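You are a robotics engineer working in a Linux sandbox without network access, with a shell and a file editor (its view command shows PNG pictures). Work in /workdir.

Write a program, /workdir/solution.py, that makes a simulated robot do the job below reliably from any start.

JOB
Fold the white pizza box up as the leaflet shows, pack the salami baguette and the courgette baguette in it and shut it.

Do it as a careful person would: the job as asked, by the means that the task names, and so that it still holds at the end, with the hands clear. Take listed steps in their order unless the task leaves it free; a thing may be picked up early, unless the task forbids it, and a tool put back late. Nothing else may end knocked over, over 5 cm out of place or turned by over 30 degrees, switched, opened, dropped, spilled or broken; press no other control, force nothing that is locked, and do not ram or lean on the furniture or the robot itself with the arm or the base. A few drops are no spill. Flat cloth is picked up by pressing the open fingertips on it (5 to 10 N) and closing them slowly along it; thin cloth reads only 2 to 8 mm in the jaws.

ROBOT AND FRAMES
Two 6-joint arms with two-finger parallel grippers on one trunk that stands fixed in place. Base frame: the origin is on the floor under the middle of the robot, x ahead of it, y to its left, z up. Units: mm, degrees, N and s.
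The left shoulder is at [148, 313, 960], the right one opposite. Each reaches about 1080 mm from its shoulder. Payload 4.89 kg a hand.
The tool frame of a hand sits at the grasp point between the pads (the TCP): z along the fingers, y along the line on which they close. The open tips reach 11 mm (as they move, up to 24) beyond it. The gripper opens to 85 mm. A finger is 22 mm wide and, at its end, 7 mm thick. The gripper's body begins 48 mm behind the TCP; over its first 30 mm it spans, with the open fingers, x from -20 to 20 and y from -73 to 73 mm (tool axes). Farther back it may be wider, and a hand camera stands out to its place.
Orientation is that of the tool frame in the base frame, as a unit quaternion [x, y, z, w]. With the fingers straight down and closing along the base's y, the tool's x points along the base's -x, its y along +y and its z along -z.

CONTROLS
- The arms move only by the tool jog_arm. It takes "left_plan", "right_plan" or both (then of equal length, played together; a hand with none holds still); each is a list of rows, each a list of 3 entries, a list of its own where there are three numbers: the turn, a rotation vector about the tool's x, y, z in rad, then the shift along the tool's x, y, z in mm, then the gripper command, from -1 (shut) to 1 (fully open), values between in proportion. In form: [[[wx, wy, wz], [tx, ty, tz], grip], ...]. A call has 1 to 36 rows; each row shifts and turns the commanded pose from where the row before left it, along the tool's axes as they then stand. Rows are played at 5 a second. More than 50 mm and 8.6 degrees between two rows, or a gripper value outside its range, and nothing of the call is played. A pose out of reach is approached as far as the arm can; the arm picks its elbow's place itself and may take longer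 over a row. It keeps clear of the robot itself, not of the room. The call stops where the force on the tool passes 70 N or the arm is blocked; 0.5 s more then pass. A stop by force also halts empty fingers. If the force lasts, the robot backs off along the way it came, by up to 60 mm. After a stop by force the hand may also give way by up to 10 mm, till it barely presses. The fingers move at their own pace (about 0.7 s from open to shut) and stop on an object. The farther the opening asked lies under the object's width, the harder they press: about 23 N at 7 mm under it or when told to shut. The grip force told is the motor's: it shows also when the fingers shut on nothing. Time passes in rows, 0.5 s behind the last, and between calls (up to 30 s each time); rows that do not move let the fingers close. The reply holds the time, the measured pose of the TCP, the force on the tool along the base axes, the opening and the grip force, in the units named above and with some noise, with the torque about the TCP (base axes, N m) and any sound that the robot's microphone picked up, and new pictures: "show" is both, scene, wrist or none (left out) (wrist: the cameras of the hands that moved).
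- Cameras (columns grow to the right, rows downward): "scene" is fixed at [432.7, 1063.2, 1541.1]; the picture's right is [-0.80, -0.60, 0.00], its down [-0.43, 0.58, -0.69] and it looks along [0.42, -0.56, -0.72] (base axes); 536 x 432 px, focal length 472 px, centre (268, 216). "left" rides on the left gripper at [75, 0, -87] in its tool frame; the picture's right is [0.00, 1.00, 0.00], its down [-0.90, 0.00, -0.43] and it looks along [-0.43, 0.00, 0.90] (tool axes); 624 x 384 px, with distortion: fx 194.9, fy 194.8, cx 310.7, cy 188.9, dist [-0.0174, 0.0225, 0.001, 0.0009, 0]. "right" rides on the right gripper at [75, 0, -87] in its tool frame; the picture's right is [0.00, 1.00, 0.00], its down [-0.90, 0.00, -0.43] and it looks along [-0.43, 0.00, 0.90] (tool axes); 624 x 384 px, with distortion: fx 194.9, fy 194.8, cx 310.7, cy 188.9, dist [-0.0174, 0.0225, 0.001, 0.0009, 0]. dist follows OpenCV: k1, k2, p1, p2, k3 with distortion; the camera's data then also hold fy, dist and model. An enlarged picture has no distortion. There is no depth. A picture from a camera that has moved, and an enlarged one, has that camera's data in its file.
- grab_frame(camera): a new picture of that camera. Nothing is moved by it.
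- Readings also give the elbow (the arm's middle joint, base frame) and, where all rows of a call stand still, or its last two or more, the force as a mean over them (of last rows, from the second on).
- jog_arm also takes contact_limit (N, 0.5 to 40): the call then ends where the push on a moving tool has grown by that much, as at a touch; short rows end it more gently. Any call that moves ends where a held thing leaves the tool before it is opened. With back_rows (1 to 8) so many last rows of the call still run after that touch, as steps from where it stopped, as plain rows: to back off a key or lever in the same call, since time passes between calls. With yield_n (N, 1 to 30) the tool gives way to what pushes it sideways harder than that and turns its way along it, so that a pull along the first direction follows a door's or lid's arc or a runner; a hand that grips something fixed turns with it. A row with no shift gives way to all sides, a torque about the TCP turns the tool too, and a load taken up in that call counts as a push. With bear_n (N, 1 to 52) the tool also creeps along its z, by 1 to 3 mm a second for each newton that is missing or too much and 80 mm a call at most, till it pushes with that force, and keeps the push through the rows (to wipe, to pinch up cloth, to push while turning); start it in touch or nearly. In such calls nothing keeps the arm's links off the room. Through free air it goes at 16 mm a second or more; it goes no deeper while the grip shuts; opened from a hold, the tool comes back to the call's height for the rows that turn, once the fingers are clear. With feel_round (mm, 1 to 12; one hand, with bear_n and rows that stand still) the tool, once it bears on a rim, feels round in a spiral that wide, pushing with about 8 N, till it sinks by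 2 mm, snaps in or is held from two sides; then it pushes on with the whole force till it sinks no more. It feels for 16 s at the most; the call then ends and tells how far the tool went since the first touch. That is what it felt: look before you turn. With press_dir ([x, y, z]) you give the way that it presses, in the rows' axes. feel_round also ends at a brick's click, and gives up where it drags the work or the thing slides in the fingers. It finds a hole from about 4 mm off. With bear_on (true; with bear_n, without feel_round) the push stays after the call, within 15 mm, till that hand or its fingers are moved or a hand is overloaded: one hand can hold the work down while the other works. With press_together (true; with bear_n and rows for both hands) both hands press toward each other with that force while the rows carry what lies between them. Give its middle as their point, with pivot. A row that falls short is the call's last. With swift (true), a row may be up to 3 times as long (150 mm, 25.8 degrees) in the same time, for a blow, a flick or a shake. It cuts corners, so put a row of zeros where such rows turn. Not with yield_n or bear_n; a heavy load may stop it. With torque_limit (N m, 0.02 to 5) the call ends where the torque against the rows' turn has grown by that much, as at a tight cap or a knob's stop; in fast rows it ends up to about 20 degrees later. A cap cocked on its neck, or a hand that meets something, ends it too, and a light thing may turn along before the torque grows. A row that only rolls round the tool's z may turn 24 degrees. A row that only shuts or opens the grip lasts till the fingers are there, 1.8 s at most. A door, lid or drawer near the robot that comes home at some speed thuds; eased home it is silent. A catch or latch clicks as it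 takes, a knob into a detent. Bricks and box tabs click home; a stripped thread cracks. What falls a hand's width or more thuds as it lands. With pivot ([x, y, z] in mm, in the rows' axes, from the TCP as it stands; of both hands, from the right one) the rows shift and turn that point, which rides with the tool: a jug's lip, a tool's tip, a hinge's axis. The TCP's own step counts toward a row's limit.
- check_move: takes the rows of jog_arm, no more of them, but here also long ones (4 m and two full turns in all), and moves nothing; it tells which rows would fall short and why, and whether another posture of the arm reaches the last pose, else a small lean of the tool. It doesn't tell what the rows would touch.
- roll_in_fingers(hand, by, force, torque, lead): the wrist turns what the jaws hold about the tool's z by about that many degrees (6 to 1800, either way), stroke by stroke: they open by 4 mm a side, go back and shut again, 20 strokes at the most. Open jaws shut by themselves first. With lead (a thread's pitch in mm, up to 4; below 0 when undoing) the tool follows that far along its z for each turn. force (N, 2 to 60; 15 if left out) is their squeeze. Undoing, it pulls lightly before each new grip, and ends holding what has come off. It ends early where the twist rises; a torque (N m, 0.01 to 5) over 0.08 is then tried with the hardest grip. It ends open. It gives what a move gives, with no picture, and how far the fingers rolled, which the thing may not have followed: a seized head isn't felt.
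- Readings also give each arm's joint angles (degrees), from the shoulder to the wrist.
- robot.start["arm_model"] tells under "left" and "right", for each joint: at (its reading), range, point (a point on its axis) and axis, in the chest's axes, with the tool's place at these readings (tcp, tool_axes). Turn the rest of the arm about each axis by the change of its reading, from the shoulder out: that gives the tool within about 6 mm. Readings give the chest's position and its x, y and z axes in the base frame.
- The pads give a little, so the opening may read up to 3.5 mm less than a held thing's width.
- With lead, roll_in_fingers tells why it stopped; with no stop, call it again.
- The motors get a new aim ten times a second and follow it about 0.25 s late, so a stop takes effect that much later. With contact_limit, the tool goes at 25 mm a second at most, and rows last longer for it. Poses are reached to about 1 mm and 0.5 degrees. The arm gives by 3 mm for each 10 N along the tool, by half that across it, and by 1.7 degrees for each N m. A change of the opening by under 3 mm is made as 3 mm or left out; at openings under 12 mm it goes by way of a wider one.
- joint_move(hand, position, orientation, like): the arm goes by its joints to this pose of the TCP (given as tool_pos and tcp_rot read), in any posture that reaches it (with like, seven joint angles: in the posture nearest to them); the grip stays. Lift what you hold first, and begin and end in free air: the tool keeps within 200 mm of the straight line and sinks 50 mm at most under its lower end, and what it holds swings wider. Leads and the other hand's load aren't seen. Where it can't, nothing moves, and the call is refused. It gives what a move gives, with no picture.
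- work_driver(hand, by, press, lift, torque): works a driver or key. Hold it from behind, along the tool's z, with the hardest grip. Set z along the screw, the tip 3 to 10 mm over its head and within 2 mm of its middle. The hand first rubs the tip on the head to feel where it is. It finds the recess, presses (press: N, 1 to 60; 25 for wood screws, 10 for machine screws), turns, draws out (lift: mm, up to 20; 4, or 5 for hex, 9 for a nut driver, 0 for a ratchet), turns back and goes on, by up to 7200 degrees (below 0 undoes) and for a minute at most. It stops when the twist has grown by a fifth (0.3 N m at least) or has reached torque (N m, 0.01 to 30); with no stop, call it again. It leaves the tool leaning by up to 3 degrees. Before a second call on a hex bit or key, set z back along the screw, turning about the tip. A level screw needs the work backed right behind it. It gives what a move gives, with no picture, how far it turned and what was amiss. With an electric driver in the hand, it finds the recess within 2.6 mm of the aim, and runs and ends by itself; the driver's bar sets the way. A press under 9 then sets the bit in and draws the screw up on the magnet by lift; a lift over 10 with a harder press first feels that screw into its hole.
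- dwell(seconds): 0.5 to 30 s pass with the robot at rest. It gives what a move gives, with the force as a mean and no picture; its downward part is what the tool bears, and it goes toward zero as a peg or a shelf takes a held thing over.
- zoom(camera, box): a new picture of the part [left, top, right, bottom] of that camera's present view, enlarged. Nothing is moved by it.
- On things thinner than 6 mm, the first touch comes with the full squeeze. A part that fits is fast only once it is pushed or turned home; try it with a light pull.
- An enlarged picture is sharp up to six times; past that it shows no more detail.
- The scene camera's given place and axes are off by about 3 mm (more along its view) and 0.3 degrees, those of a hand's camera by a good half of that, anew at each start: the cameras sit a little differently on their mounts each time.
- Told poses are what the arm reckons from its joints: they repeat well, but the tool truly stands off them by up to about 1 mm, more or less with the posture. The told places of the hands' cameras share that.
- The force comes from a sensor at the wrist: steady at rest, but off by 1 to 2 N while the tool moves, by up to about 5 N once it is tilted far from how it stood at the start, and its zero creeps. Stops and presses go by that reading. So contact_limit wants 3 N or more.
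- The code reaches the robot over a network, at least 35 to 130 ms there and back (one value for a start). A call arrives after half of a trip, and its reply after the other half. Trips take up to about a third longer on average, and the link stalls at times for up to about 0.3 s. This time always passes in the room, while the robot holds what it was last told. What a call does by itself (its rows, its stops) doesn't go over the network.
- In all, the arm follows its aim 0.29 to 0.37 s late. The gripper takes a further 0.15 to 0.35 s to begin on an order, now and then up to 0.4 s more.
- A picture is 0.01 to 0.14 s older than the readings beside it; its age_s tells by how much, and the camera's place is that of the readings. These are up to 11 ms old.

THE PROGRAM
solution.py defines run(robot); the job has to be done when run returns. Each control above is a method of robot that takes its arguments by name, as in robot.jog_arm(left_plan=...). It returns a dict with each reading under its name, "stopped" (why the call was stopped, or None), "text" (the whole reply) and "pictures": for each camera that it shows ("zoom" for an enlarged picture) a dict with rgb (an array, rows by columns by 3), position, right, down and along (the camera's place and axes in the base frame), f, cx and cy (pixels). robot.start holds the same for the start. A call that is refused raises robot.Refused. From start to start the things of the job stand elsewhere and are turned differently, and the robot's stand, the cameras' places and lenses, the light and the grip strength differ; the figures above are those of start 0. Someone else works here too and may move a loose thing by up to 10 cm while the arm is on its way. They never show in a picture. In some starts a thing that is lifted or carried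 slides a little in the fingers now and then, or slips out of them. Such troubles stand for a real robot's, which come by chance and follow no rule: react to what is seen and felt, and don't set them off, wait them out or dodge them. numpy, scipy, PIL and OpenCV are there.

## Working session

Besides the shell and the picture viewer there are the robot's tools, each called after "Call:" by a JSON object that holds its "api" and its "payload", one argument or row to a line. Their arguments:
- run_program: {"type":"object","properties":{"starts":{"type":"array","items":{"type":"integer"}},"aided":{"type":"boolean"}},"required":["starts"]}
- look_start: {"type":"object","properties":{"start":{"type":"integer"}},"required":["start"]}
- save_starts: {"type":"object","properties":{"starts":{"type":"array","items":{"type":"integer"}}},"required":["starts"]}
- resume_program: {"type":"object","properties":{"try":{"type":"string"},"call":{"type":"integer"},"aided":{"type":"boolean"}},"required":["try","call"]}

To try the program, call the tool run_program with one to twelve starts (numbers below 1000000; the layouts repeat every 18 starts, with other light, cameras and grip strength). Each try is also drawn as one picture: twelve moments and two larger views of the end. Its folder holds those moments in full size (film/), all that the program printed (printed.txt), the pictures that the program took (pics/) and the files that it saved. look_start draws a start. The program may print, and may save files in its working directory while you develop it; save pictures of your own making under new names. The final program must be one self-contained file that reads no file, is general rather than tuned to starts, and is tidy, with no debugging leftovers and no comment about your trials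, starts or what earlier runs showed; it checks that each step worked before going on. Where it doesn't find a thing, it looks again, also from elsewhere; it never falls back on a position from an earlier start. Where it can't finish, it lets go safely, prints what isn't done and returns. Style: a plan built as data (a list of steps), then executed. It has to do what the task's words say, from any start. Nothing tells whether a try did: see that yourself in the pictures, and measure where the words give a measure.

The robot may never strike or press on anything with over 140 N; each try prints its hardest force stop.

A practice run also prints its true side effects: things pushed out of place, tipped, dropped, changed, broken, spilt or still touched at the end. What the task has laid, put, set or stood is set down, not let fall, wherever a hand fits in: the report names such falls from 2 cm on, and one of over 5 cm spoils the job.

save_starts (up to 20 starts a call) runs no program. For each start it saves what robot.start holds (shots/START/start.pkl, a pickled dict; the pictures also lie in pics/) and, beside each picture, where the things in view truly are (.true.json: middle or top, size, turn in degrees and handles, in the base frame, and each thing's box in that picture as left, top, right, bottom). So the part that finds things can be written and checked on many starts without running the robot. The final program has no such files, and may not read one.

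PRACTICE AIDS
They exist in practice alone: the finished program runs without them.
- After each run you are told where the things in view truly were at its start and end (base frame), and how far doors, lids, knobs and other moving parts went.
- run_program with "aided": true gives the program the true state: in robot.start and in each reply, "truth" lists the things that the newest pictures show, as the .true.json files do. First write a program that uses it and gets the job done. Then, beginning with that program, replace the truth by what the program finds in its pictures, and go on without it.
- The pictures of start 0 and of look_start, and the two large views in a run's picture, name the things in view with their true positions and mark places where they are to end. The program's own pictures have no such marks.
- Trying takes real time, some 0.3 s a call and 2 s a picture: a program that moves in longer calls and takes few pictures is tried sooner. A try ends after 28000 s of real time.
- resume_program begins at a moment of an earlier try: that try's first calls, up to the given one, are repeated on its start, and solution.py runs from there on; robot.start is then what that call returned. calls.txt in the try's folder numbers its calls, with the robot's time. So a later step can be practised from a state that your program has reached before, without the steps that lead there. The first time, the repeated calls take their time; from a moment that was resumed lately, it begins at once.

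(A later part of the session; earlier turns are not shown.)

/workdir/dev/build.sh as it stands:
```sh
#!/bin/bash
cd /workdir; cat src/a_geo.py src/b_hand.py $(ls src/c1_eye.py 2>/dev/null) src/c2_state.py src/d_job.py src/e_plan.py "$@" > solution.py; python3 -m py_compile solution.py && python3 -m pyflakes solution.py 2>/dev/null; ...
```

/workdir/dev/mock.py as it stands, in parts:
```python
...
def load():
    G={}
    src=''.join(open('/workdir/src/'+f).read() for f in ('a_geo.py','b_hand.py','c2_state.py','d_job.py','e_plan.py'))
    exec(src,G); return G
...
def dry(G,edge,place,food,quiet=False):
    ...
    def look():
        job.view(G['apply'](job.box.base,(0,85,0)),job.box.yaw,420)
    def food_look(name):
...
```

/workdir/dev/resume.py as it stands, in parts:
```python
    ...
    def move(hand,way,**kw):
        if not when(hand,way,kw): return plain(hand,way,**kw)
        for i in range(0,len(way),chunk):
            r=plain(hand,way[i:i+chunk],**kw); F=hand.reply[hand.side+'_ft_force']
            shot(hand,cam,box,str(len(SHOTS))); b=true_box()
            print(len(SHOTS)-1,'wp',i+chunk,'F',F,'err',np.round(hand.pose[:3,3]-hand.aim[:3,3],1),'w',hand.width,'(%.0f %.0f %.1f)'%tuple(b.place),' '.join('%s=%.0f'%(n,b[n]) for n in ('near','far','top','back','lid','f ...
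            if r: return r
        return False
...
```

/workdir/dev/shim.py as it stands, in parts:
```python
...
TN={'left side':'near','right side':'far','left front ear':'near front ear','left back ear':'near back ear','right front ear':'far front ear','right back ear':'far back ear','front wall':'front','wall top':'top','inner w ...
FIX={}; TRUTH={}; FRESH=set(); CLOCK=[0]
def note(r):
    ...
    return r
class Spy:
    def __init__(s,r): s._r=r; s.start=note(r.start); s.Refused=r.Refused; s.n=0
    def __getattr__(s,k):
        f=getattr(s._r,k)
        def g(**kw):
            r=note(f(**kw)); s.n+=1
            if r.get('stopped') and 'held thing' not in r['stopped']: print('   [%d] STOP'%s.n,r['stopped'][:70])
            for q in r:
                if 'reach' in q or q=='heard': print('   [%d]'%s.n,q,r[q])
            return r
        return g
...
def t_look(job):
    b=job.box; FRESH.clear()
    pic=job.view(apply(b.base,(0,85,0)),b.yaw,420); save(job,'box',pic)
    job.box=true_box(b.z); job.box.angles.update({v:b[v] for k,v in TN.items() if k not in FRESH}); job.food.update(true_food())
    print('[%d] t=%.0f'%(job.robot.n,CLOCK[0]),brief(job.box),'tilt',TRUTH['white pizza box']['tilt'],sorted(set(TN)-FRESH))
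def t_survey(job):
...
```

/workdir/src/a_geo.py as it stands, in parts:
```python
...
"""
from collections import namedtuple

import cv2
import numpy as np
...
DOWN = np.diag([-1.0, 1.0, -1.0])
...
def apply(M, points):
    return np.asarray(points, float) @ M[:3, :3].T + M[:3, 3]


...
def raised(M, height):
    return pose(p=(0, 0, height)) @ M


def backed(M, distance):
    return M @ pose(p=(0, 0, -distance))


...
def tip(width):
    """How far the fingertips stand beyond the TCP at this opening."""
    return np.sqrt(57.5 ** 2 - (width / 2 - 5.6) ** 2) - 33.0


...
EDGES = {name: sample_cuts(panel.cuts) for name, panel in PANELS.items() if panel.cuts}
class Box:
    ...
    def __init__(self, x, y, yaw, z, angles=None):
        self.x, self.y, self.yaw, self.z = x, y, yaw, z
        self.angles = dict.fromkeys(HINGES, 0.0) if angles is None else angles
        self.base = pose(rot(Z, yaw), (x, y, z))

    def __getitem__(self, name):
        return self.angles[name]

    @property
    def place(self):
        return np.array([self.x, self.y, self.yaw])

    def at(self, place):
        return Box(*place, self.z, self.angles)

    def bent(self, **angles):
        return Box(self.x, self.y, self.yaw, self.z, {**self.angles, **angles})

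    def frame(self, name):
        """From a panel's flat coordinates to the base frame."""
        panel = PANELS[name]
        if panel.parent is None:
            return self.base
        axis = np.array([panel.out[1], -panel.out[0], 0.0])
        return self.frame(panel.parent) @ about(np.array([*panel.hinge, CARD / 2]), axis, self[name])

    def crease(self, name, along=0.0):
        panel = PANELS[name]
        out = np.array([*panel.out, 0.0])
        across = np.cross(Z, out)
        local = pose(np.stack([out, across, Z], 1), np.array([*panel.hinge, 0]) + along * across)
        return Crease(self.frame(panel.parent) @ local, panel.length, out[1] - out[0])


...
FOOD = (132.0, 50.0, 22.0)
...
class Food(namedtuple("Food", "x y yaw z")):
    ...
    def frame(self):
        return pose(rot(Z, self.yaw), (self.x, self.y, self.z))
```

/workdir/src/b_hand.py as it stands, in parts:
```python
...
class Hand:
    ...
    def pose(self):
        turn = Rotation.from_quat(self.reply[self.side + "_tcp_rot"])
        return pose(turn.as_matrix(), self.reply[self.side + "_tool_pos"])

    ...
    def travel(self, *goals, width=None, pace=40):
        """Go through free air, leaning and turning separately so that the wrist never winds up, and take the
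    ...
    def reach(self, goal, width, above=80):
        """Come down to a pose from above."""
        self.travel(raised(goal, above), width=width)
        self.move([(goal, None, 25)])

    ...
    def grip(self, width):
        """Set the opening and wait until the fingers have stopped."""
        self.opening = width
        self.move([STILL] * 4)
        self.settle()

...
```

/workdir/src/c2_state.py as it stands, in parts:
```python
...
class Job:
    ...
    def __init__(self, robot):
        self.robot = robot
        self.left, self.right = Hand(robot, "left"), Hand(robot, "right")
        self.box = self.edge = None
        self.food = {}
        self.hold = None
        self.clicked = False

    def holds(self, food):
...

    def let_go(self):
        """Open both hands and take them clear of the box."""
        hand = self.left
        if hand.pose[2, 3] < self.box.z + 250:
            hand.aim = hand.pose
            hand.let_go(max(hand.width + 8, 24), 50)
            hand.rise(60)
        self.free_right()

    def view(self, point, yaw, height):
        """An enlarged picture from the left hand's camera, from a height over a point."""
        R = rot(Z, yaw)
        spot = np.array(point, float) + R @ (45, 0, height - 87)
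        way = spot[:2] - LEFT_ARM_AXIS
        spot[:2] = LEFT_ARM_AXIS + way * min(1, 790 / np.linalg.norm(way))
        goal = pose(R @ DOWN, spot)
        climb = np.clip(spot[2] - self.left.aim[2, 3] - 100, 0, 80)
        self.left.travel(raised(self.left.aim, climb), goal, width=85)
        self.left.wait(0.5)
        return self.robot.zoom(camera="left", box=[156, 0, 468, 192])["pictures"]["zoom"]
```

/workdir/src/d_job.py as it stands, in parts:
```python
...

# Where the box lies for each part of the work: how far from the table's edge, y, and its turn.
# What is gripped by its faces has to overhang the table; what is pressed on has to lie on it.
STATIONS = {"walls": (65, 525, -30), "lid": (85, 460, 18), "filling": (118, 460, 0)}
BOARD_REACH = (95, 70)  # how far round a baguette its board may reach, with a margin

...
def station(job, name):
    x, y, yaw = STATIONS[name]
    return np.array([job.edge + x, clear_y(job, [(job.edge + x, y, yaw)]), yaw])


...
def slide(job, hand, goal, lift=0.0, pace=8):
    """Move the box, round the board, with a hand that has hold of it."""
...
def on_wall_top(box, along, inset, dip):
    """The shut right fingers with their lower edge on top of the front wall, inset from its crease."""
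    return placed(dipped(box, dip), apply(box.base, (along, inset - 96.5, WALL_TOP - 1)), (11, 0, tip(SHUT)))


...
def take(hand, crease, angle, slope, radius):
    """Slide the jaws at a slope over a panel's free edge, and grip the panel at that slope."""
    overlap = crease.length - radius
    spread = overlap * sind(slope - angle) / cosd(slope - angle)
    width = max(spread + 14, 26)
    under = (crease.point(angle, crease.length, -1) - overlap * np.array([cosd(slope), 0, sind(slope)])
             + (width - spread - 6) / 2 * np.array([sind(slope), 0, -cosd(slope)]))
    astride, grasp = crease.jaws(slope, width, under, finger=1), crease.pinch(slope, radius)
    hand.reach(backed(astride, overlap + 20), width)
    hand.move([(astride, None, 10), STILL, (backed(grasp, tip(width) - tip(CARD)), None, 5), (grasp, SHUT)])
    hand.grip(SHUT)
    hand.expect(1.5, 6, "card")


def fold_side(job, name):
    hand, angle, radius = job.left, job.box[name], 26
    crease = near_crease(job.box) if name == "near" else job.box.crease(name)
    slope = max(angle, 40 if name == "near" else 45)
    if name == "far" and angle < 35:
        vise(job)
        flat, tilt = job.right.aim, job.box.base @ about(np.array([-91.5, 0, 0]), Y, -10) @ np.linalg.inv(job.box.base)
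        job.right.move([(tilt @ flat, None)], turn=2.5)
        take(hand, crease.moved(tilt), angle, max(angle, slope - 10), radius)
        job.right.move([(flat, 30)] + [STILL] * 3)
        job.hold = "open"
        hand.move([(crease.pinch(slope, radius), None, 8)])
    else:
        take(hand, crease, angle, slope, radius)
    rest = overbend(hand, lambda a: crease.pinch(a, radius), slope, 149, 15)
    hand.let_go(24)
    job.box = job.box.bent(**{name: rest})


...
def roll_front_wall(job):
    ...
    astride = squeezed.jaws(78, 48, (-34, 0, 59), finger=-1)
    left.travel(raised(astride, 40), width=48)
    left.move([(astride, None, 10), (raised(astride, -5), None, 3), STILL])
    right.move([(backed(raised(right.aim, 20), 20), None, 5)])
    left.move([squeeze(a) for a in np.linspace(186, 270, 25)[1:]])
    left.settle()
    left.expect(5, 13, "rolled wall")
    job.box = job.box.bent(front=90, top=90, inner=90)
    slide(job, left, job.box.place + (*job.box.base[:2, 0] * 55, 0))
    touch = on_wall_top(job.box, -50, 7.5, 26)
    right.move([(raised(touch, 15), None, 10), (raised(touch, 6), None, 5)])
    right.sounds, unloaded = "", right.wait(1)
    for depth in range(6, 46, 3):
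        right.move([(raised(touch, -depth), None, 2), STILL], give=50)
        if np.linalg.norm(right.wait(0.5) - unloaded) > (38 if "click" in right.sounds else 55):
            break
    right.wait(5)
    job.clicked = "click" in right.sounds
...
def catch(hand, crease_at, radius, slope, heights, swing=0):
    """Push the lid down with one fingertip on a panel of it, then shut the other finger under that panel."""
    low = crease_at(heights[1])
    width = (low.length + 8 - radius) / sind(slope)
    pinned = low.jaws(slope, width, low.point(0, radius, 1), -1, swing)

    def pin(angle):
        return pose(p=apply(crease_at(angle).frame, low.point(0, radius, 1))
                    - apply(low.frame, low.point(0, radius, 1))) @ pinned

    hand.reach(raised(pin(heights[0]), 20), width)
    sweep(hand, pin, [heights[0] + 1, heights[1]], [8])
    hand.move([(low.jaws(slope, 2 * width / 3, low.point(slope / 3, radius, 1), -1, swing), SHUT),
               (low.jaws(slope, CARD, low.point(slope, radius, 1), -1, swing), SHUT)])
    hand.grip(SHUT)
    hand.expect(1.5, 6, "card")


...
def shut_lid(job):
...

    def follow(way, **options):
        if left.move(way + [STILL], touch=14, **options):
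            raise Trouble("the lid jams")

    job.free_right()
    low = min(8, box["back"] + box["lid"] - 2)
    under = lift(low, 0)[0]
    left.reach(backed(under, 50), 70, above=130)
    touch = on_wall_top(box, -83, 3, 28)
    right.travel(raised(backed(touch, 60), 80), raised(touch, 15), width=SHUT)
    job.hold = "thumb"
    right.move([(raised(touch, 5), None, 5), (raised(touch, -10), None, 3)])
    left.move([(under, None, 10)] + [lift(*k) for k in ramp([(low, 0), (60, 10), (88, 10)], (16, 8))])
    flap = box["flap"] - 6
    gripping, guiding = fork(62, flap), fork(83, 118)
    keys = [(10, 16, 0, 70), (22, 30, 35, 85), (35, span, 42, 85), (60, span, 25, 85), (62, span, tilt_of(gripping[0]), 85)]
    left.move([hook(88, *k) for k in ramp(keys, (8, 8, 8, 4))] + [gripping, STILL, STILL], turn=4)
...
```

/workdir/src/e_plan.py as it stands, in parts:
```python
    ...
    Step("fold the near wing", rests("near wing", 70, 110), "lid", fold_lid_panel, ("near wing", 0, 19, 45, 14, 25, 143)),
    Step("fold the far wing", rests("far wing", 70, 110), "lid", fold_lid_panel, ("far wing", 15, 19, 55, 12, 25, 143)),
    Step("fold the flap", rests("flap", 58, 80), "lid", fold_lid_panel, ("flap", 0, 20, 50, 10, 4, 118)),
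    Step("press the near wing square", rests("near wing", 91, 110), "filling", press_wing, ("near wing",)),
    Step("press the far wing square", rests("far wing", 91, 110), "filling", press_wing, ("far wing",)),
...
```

```bash
cd /workdir && python3 - <<'EOF'
p='src/d_job.py'; s=open(p).read()
a=s.index("# Where the box lies for each part"); b=s.index("BOARD_REACH")
s=s[:a]+'''# Where the box lies for each part of the work: its distance from the table's edge, its y and its turn.
# What is gripped by its faces has to overhang the table, and what is pressed on has to lie on it.
# The second row is the change that keeps it in reach, for every 50 mm that the table stands beyond x = 600.
STATIONS = {
    "walls": ((65, 525, -30), (-20, 0, 0)),
    "lid": ((85, 460, 18), (-25, -10, 2)),
    "wings": ((118, 460, 0), (-5, 0, 0)),
    "filling": ((118, 460, 0), (-18, -10, 12)),
}
'''+s[b:]
s=s.replace('''    x, y, yaw = STATIONS[name]
''','''    x, y, yaw = np.array([1, np.clip((job.edge - 600) / 50, 0, 1.3)]) @ STATIONS[name]
''')
s=s.replace("hand.reach(backed(astride, overlap + 20), width)","hand.reach(backed(astride, overlap + 10), width, above=25)")
s=s.replace('''if name == "near" else job.box.crease(name)''','''if name == "near" else job.box.crease(name, -50)''')
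s=s.replace("hand.reach(raised(pin(heights[0]), 20), width)","hand.reach(raised(pin(heights[0]), 10), width, above=25)")
s=s.replace("left.reach(backed(under, 50), 70, above=130)","left.travel(box.base @ pose(DOWN, (across, 300, 290)), width=70)\n    left.reach(backed(under, 40), 70, above=50)")
s=s.replace("on_wall_top(box, -83, 3, 28)","on_wall_top(box, -83, 2.5, 32)")
s=s.replace("    slide(job, left, job.box.place + (*job.box.base[:2, 0] * 55, 0))\n","""    lacking = job.edge + 25 - apply(job.box.base, (-50, -93, 0))[0]
    slide(job, left, job.box.place + (*job.box.base[:2, 0] * lacking / job.box.base[0, 0], 0))
""")
open(p,'w').write(s)
p='src/e_plan.py'; s=open(p).read()
s=s.replace('110), "filling", press_wing','110), "wings", press_wing')
open(p,'w').write(s)
EOF
python3 dev/mock.py 17| cut -c1-130; python3 dev/mock.py 8 | grep  "far side\|far wing\|shut" 
```

```text
[[-170.0, 170.0], [-95.0, 112.0], [2.0, 164.0], [-66.0, 273.0], [-170.0, 170.0], [-175.0, 175.0]]
look                         left  err  0.0 elbow  40 (call 0) J5   90..  90 J6  -39..  -8 low  338 xmax  862 gap 560
look                         right err  0.0 elbow  87 (call 0) J5   89..  89 J6   18..  22 low  999 xmax  590 gap 520
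bring the blank to the table left  err  0.0 elbow  46 (call 0) J5   90..  90 J6  -11..  -3 low   51 xmax  888 gap 562
fold the near side up        left  err  0.0 elbow  32 (call 4) J5   75..  96 J6  -11..  86 low   25 xmax  955 gap 539
carry [695. 525. -30.]       left  err  0.0 elbow  57 (call 7) J5   89..  90 J6  -52..  84 low   83 xmax  821 gap 502
fold the far side up         left  err  7.3 elbow   2 (call 0) J5   40.. 112 J6  -52..  66 low   25 xmax 1022 gap 104
fold the far side up         right err  0.0 elbow  42 (call 8) J5   66..  85 J6   22..  89 low  999 xmax  622 gap 229
fold the far front ear in    left  err  0.0 elbow  57 (call 9) J5   90..  90 J6 -105..  53 low   87 xmax  821 gap 118
fold the far front ear in    right err  0.0 elbow  42 (call 0) J5   64..  89 J6   18..  89 low  999 xmax  622 gap 461
fold the far back ear in     left  err  0.0 elbow  56 (call 0) J5   90..  90 J6 -142..  12 low   87 xmax  909 gap 243
fold the near back ear in    left  err  0.0 elbow  57 (call 9) J5   89..  90 J6 -121..  25 low   87 xmax  821 gap 271
fold the near front ear in   left  err  0.0 elbow  57 (call 9) J5   89..  90 J6 -140..   8 low  239 xmax  821 gap 113
crease the inner wall        left  err  0.0 elbow  57 (call 8) J5   90.. 137 J6  -52.. -25 low  180 xmax  821 gap 234
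crease the inner wall        right err  0.0 elbow  42 (call 0) J5   64..  89 J6   18..  89 low  999 xmax  622 gap 461
fold the front wall up and r left  err  0.0 elbow  41 (call 33) J5   90..  99 J6  -52.. -38 low   50 xmax  886 gap   9
fold the front wall up and r right err  0.0 elbow  25 (call 2) J5   68..  89 J6   -9..  18 low   -4 xmax  685 gap   1
carry [710. 450.  20.]       left  err  0.0 elbow  51 (call 0) J5   90..  90 J6  -46..  12 low   84 xmax  871 gap 402
raise the back wall and the  left  err  0.0 elbow  71 (call 9) J5   36.. 149 J6   -2..  42 low  279 xmax  768 gap 103
raise the back wall and the  right err  0.0 elbow  31 (call 1) J5   46..  87 J6  -72..  13 low   45 xmax  773 gap 254
fold the near wing           left  err  0.0 elbow  63 (call 5) J5   79.. 115 J6   -2.. 105 low   89 xmax  866 gap 179
fold the far wing            left  err  0.0 elbow   6 (call 0) J5   90.. 115 J6   -2..  88 low   67 xmax  965 gap 202
fold the flap                left  err  0.0 elbow  71 (call 10) J5   65.. 121 J6  -40..  -2 low   95 xmax  768 gap 239
carry [763. 460.   0.]       left  err  0.0 elbow  51 (call 7) J5   90..  90 J6  -19..  12 low   84 xmax  852 gap 400
carry [763. 460.   0.]       right err  0.0 elbow  31 (call 0) J5   45..  89 J6  -78..  18 low   45 xmax  794 gap 299
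press the near wing square   left  err  0.0 elbow  51 (call 5) J5   90..  90 J6  -37.. -19 low   72 xmax  852 gap 542
press the far wing square    left  err  0.0 elbow  41 (call 0) J5   90..  90 J6  -31.. -19 low   72 xmax  898 gap 542
carry [750. 450.  12.]       left  err  0.0 elbow  56 (call 0) J5   90..  90 J6  -17..   5 low   84 xmax  851 gap 400
pack the salami baguette     left  err  0.0 elbow  56 (call 1) J5   90..  90 J6  -91..  11 low   60 xmax  855 gap 219
pack the courgette baguette  left  err  0.0 elbow  50 (call 1) J5   90..  90 J6  -91..   5 low   60 xmax  903 gap 294
shut the lid                 left  err  0.0 elbow  56 (call 1) J5   49.. 104 J6  -48..   8 low   68 xmax  839 gap  60
shut the lid                 right err  0.0 elbow  38 (call 1) J5   33..  89 J6  -72..  18 low   29 xmax  811 gap  68
fold the far side up         left  err  0.0 elbow  33 (call 0) J5   39.. 112 J6  -53..  65 low   25 xmax  987 gap 104
fold the far side up         right err  0.0 elbow  49 (call 8) J5   67..  85 J6   22..  89 low  999 xmax  591 gap 229
fold the far wing            left  err  0.0 elbow  24 (call 0) J5   87.. 115 J6   -5..  86 low   67 xmax  945 gap 192
press the far wing square    left  err  0.0 elbow  56 (call 0) J5   90..  90 J6  -33.. -21 low   72 xmax  848 gap 529
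shut the lid                 left  err  0.0 elbow  31 (call 1) J5   53.. 104 J6  -57..  -4 low   68 xmax  802 gap  60
shut the lid                 right err  0.0 elbow  54 (call 1) J5   40..  89 J6  -46..  18 low   29 xmax  711 gap  68
```

```bash
cd /workdir && python3 - <<'EOF'
p='src/d_job.py'; s=open(p).read()
s=s.replace('"lid": ((85, 460, 18), (-25, -10, 2))','"lid": ((85, 460, 18), (-25, -12, 5))')
s=s.replace('''40 if name == "near" else 45)''','''40 if name == "near" else 54)''')
open(p,'w').write(s)
p='src/e_plan.py'; s=open(p).read()
s=s.replace('("far wing", 15, 19, 55, 12, 25, 143)','("far wing", 15, 19, 57, 12, 25, 143)')
open(p,'w').write(s)
p='src/c2_state.py'; s=open(p).read()
a=s.index("    def let_go(self):"); b=s.index("    def view(")
s=s[:a]+'''    def free_left(self):
        hand = self.left
        hand.aim = hand.pose
        if self.carrying:
            hand.move([(raised(hand.aim, self.box.z + tip(FOOD[1]) - hand.aim[2, 3]), None, 3)], touch=3)
            self.carrying = False
        if hand.aim[2, 3] < self.box.z + 250:
            hand.grip(min(max(hand.width + 8, 24), 85))
            hand.move([(backed(hand.aim, 40), None, 10), (raised(backed(hand.aim, 40), 60), None, 20)], give=np.inf)
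            hand.aim = hand.pose

    def let_go(self):
        """Set down what is carried, open both hands and take them clear of the box."""
        for release in (self.free_left, self.free_right):
            with suppress(Trouble, self.robot.Refused):
                release()

'''+s[b:]
s=s.replace("        self.clicked = False\n","        self.clicked = self.carrying = False\n")
open(p,'w').write(s)
p='src/a_geo.py'; s=open(p).read()
s=s.replace("from collections import namedtuple\n","from collections import namedtuple\nfrom contextlib import suppress\n")
open(p,'w').write(s)
EOF
python3 dev/mock.py 17| grep "far side\|wing\|shut\|raise"; python3 - <<'EOF'
import pickle,numpy as np,cv2
ims=[]
import glob
fs=sorted(glob.glob('/workdir/runs/045_start7/look_*.pkl'))
print(len(fs))
for f in fs:
    d=pickle.load(open(f,'rb')); im=d['pic']['rgb']
    im=cv2.resize(im,(400,245),interpolation=cv2.INTER_AREA); cv2.putText(im,f[-7:-4]+d['kind'],(4,14),0,.5,(255,0,0),1); ims.append(im)
ims+=[0*ims[0]]*(-len(ims)%4)
cv2.imwrite('/workdir/pics/m.png',np.vstack([np.hstack(ims[i:i+4]) for i in range(0,len(ims),4)])[:,:,::-1])
print({k:v for k,v in d['pic'].items() if k!='rgb'})
EOF
```

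```text
fold the far side up         left  err  0.0 elbow  36 (call 0) J5   40.. 109 J6  -52..  61 low   25 xmax  985 gap 104
fold the far side up         right err  0.0 elbow  42 (call 8) J5   66..  85 J6   22..  89 low  999 xmax  622 gap 223
raise the back wall and the  left  err  0.0 elbow  72 (call 9) J5   37.. 152 J6    0..  46 low  279 xmax  763 gap 103
raise the back wall and the  right err  0.0 elbow  27 (call 1) J5   45..  87 J6  -77..  13 low   45 xmax  790 gap 270
fold the near wing           left  err  0.0 elbow  65 (call 5) J5   82.. 115 J6    0.. 106 low   89 xmax  855 gap 179
fold the far wing            left  err  0.0 elbow  26 (call 0) J5   90.. 115 J6    0..  90 low   69 xmax  942 gap 209
press the near wing square   left  err  0.0 elbow  51 (call 5) J5   90..  90 J6  -37.. -19 low   72 xmax  852 gap 542
press the far wing square    left  err  0.0 elbow  41 (call 0) J5   90..  90 J6  -31.. -19 low   72 xmax  898 gap 542
shut the lid                 left  err  0.0 elbow  56 (call 1) J5   49.. 104 J6  -48..   8 low   68 xmax  839 gap  60
shut the lid                 right err  0.0 elbow  38 (call 1) J5   33..  89 J6  -72..  18 low   29 xmax  811 gap  68
27
{'position': array([ 681.1,  545.5, 1161.1]), 'right': array([-3.0e-04,  1.0e+00, -5.9e-03]), 'down': array([0.901 , 0.0029, 0.4338]), 'along': array([ 0.4339, -0.0053, -0.9009]), 'f': 388.0, 'cx': 310.0, 'cy': 375.8, 'age_s': 0.03}
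```

View /workdir/pics/m.png

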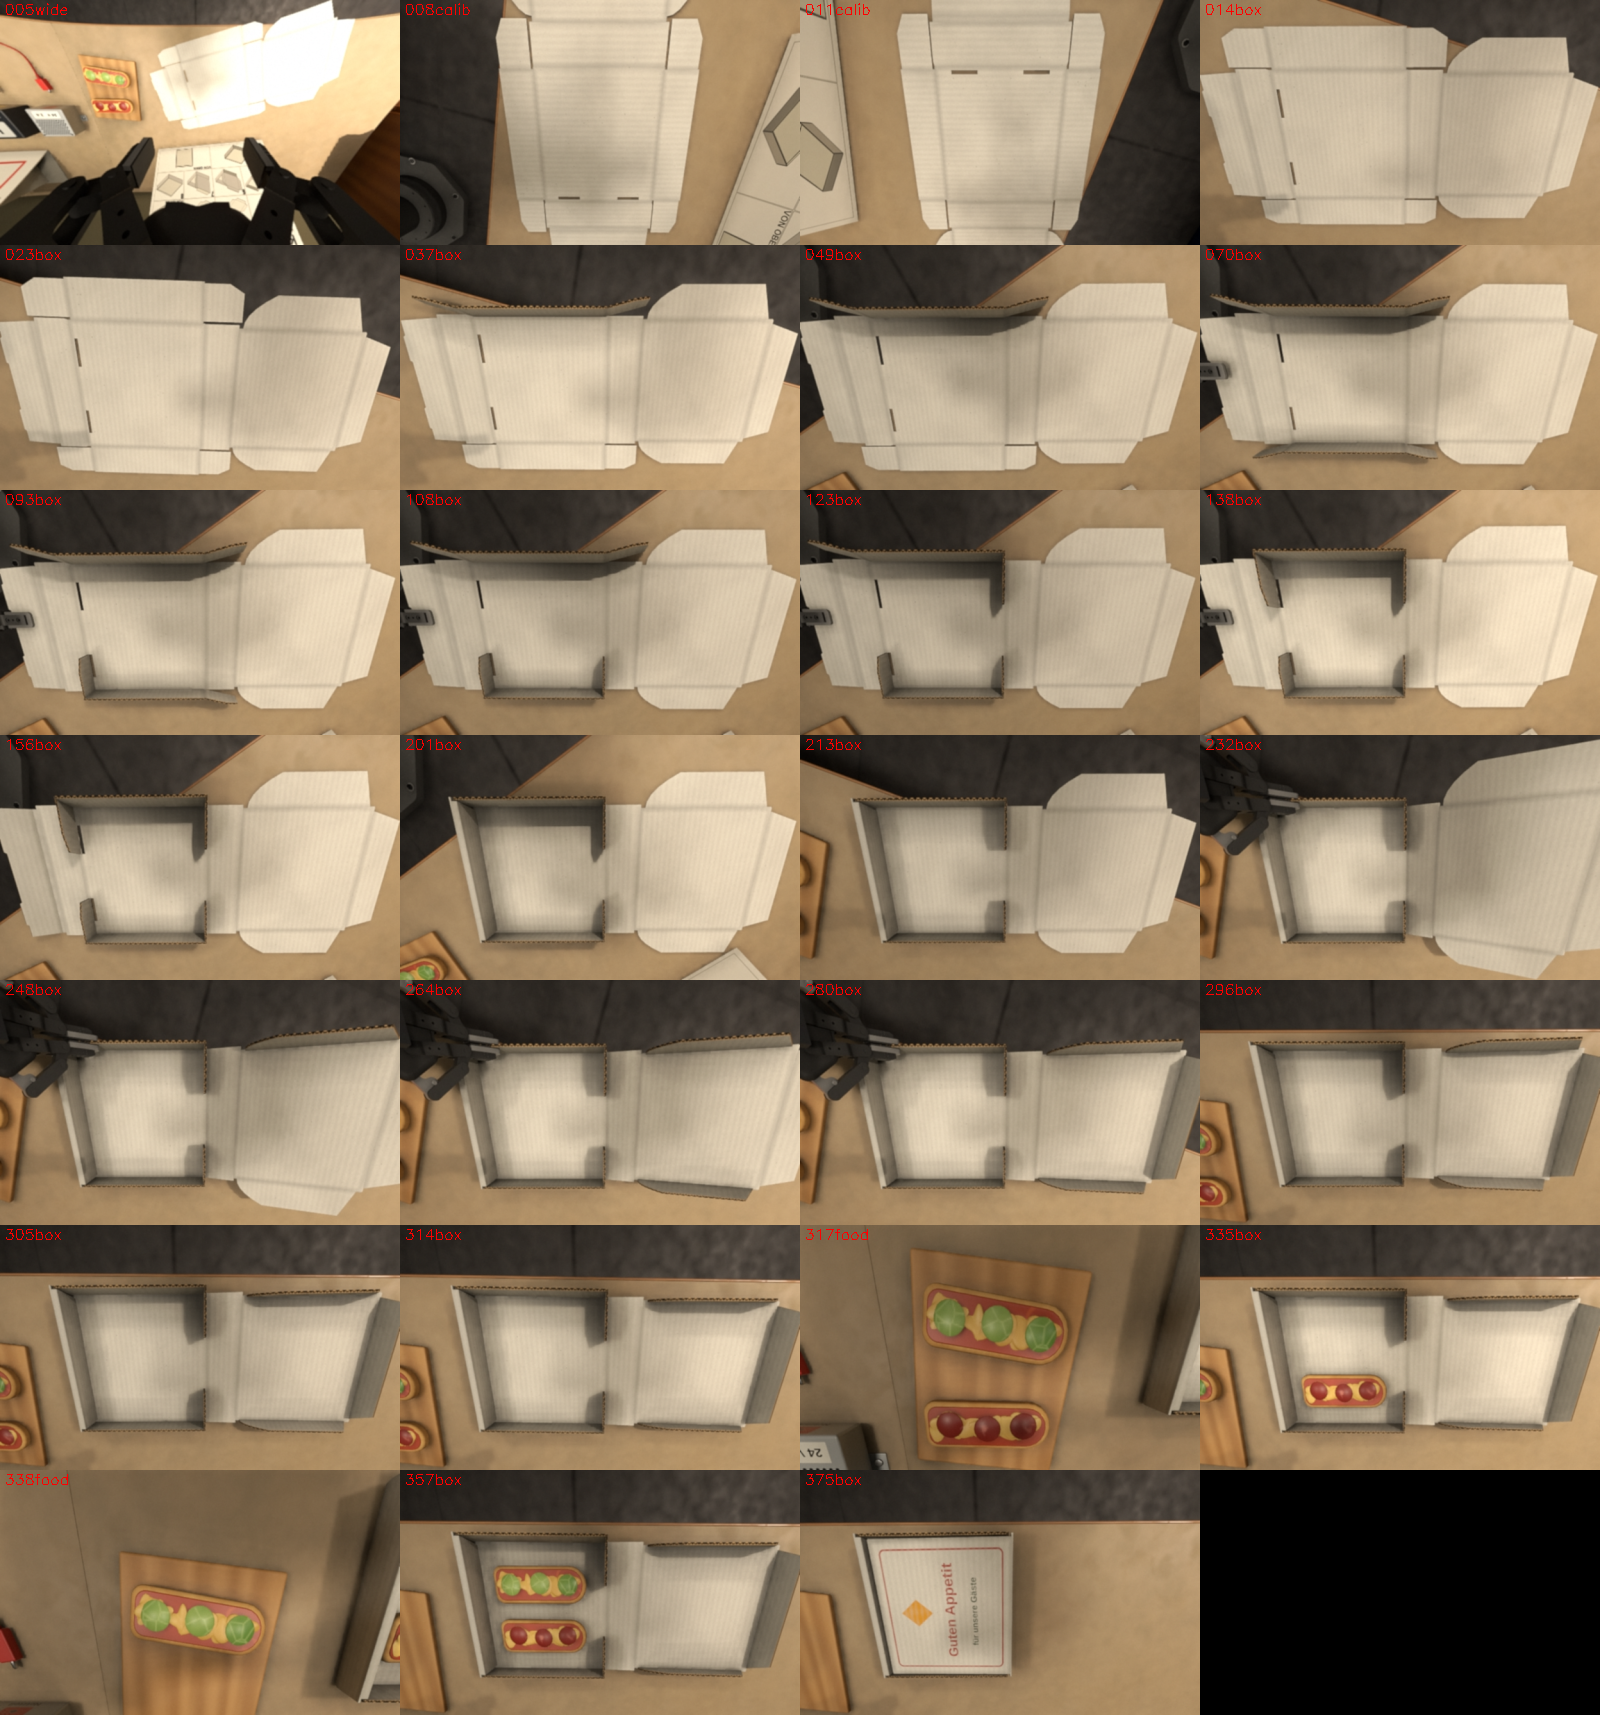

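```bash
cd /workdir && python3 - <<'EOF'
p='dev/shim.py'; s=open(p).read()
s=s.replace("pic=job.view(apply(b.base,(0,85,0)),b.yaw,420)","pic=job.view(b.middle,b.yaw,420)")
s=s.replace("TRUTH={}; FRESH","TRUTH={}; LOG=open('log.txt','w'); FRESH")
s=s.replace("class Spy:","import builtins\ndef print(*a): builtins.print(*a,file=LOG,flush=True); (str(a[0]).startswith(('Try','Stop','The box')) and builtins.print(str(a[0])[:150]))\nclass Spy:")
s=s.replace(",sorted(set(TN)-FRESH))",")")
open(p,'w').write(s)
p='src/a_geo.py'; s=open(p).read()
s=s.replace('''    def at(self, place):''','''    @property
    def middle(self):
        """The point of the table under the middle of the box as it is now folded."""
        along = np.concatenate([apply(self.at((0, 0, 0)).frame(name), EDGES[name].points)[:, 1] for name in EDGES])
        return apply(self.base, (0, (along.min() + along.max()) / 2, 0))

    def at(self, place):''')
open(p,'w').write(s)
EOF
sed -i "s/G\['apply'\](job.box.base,(0,85,0))/job.box.middle/" dev/mock.py; dev/build.sh dev/shim.py
```

```text
(no output)
```

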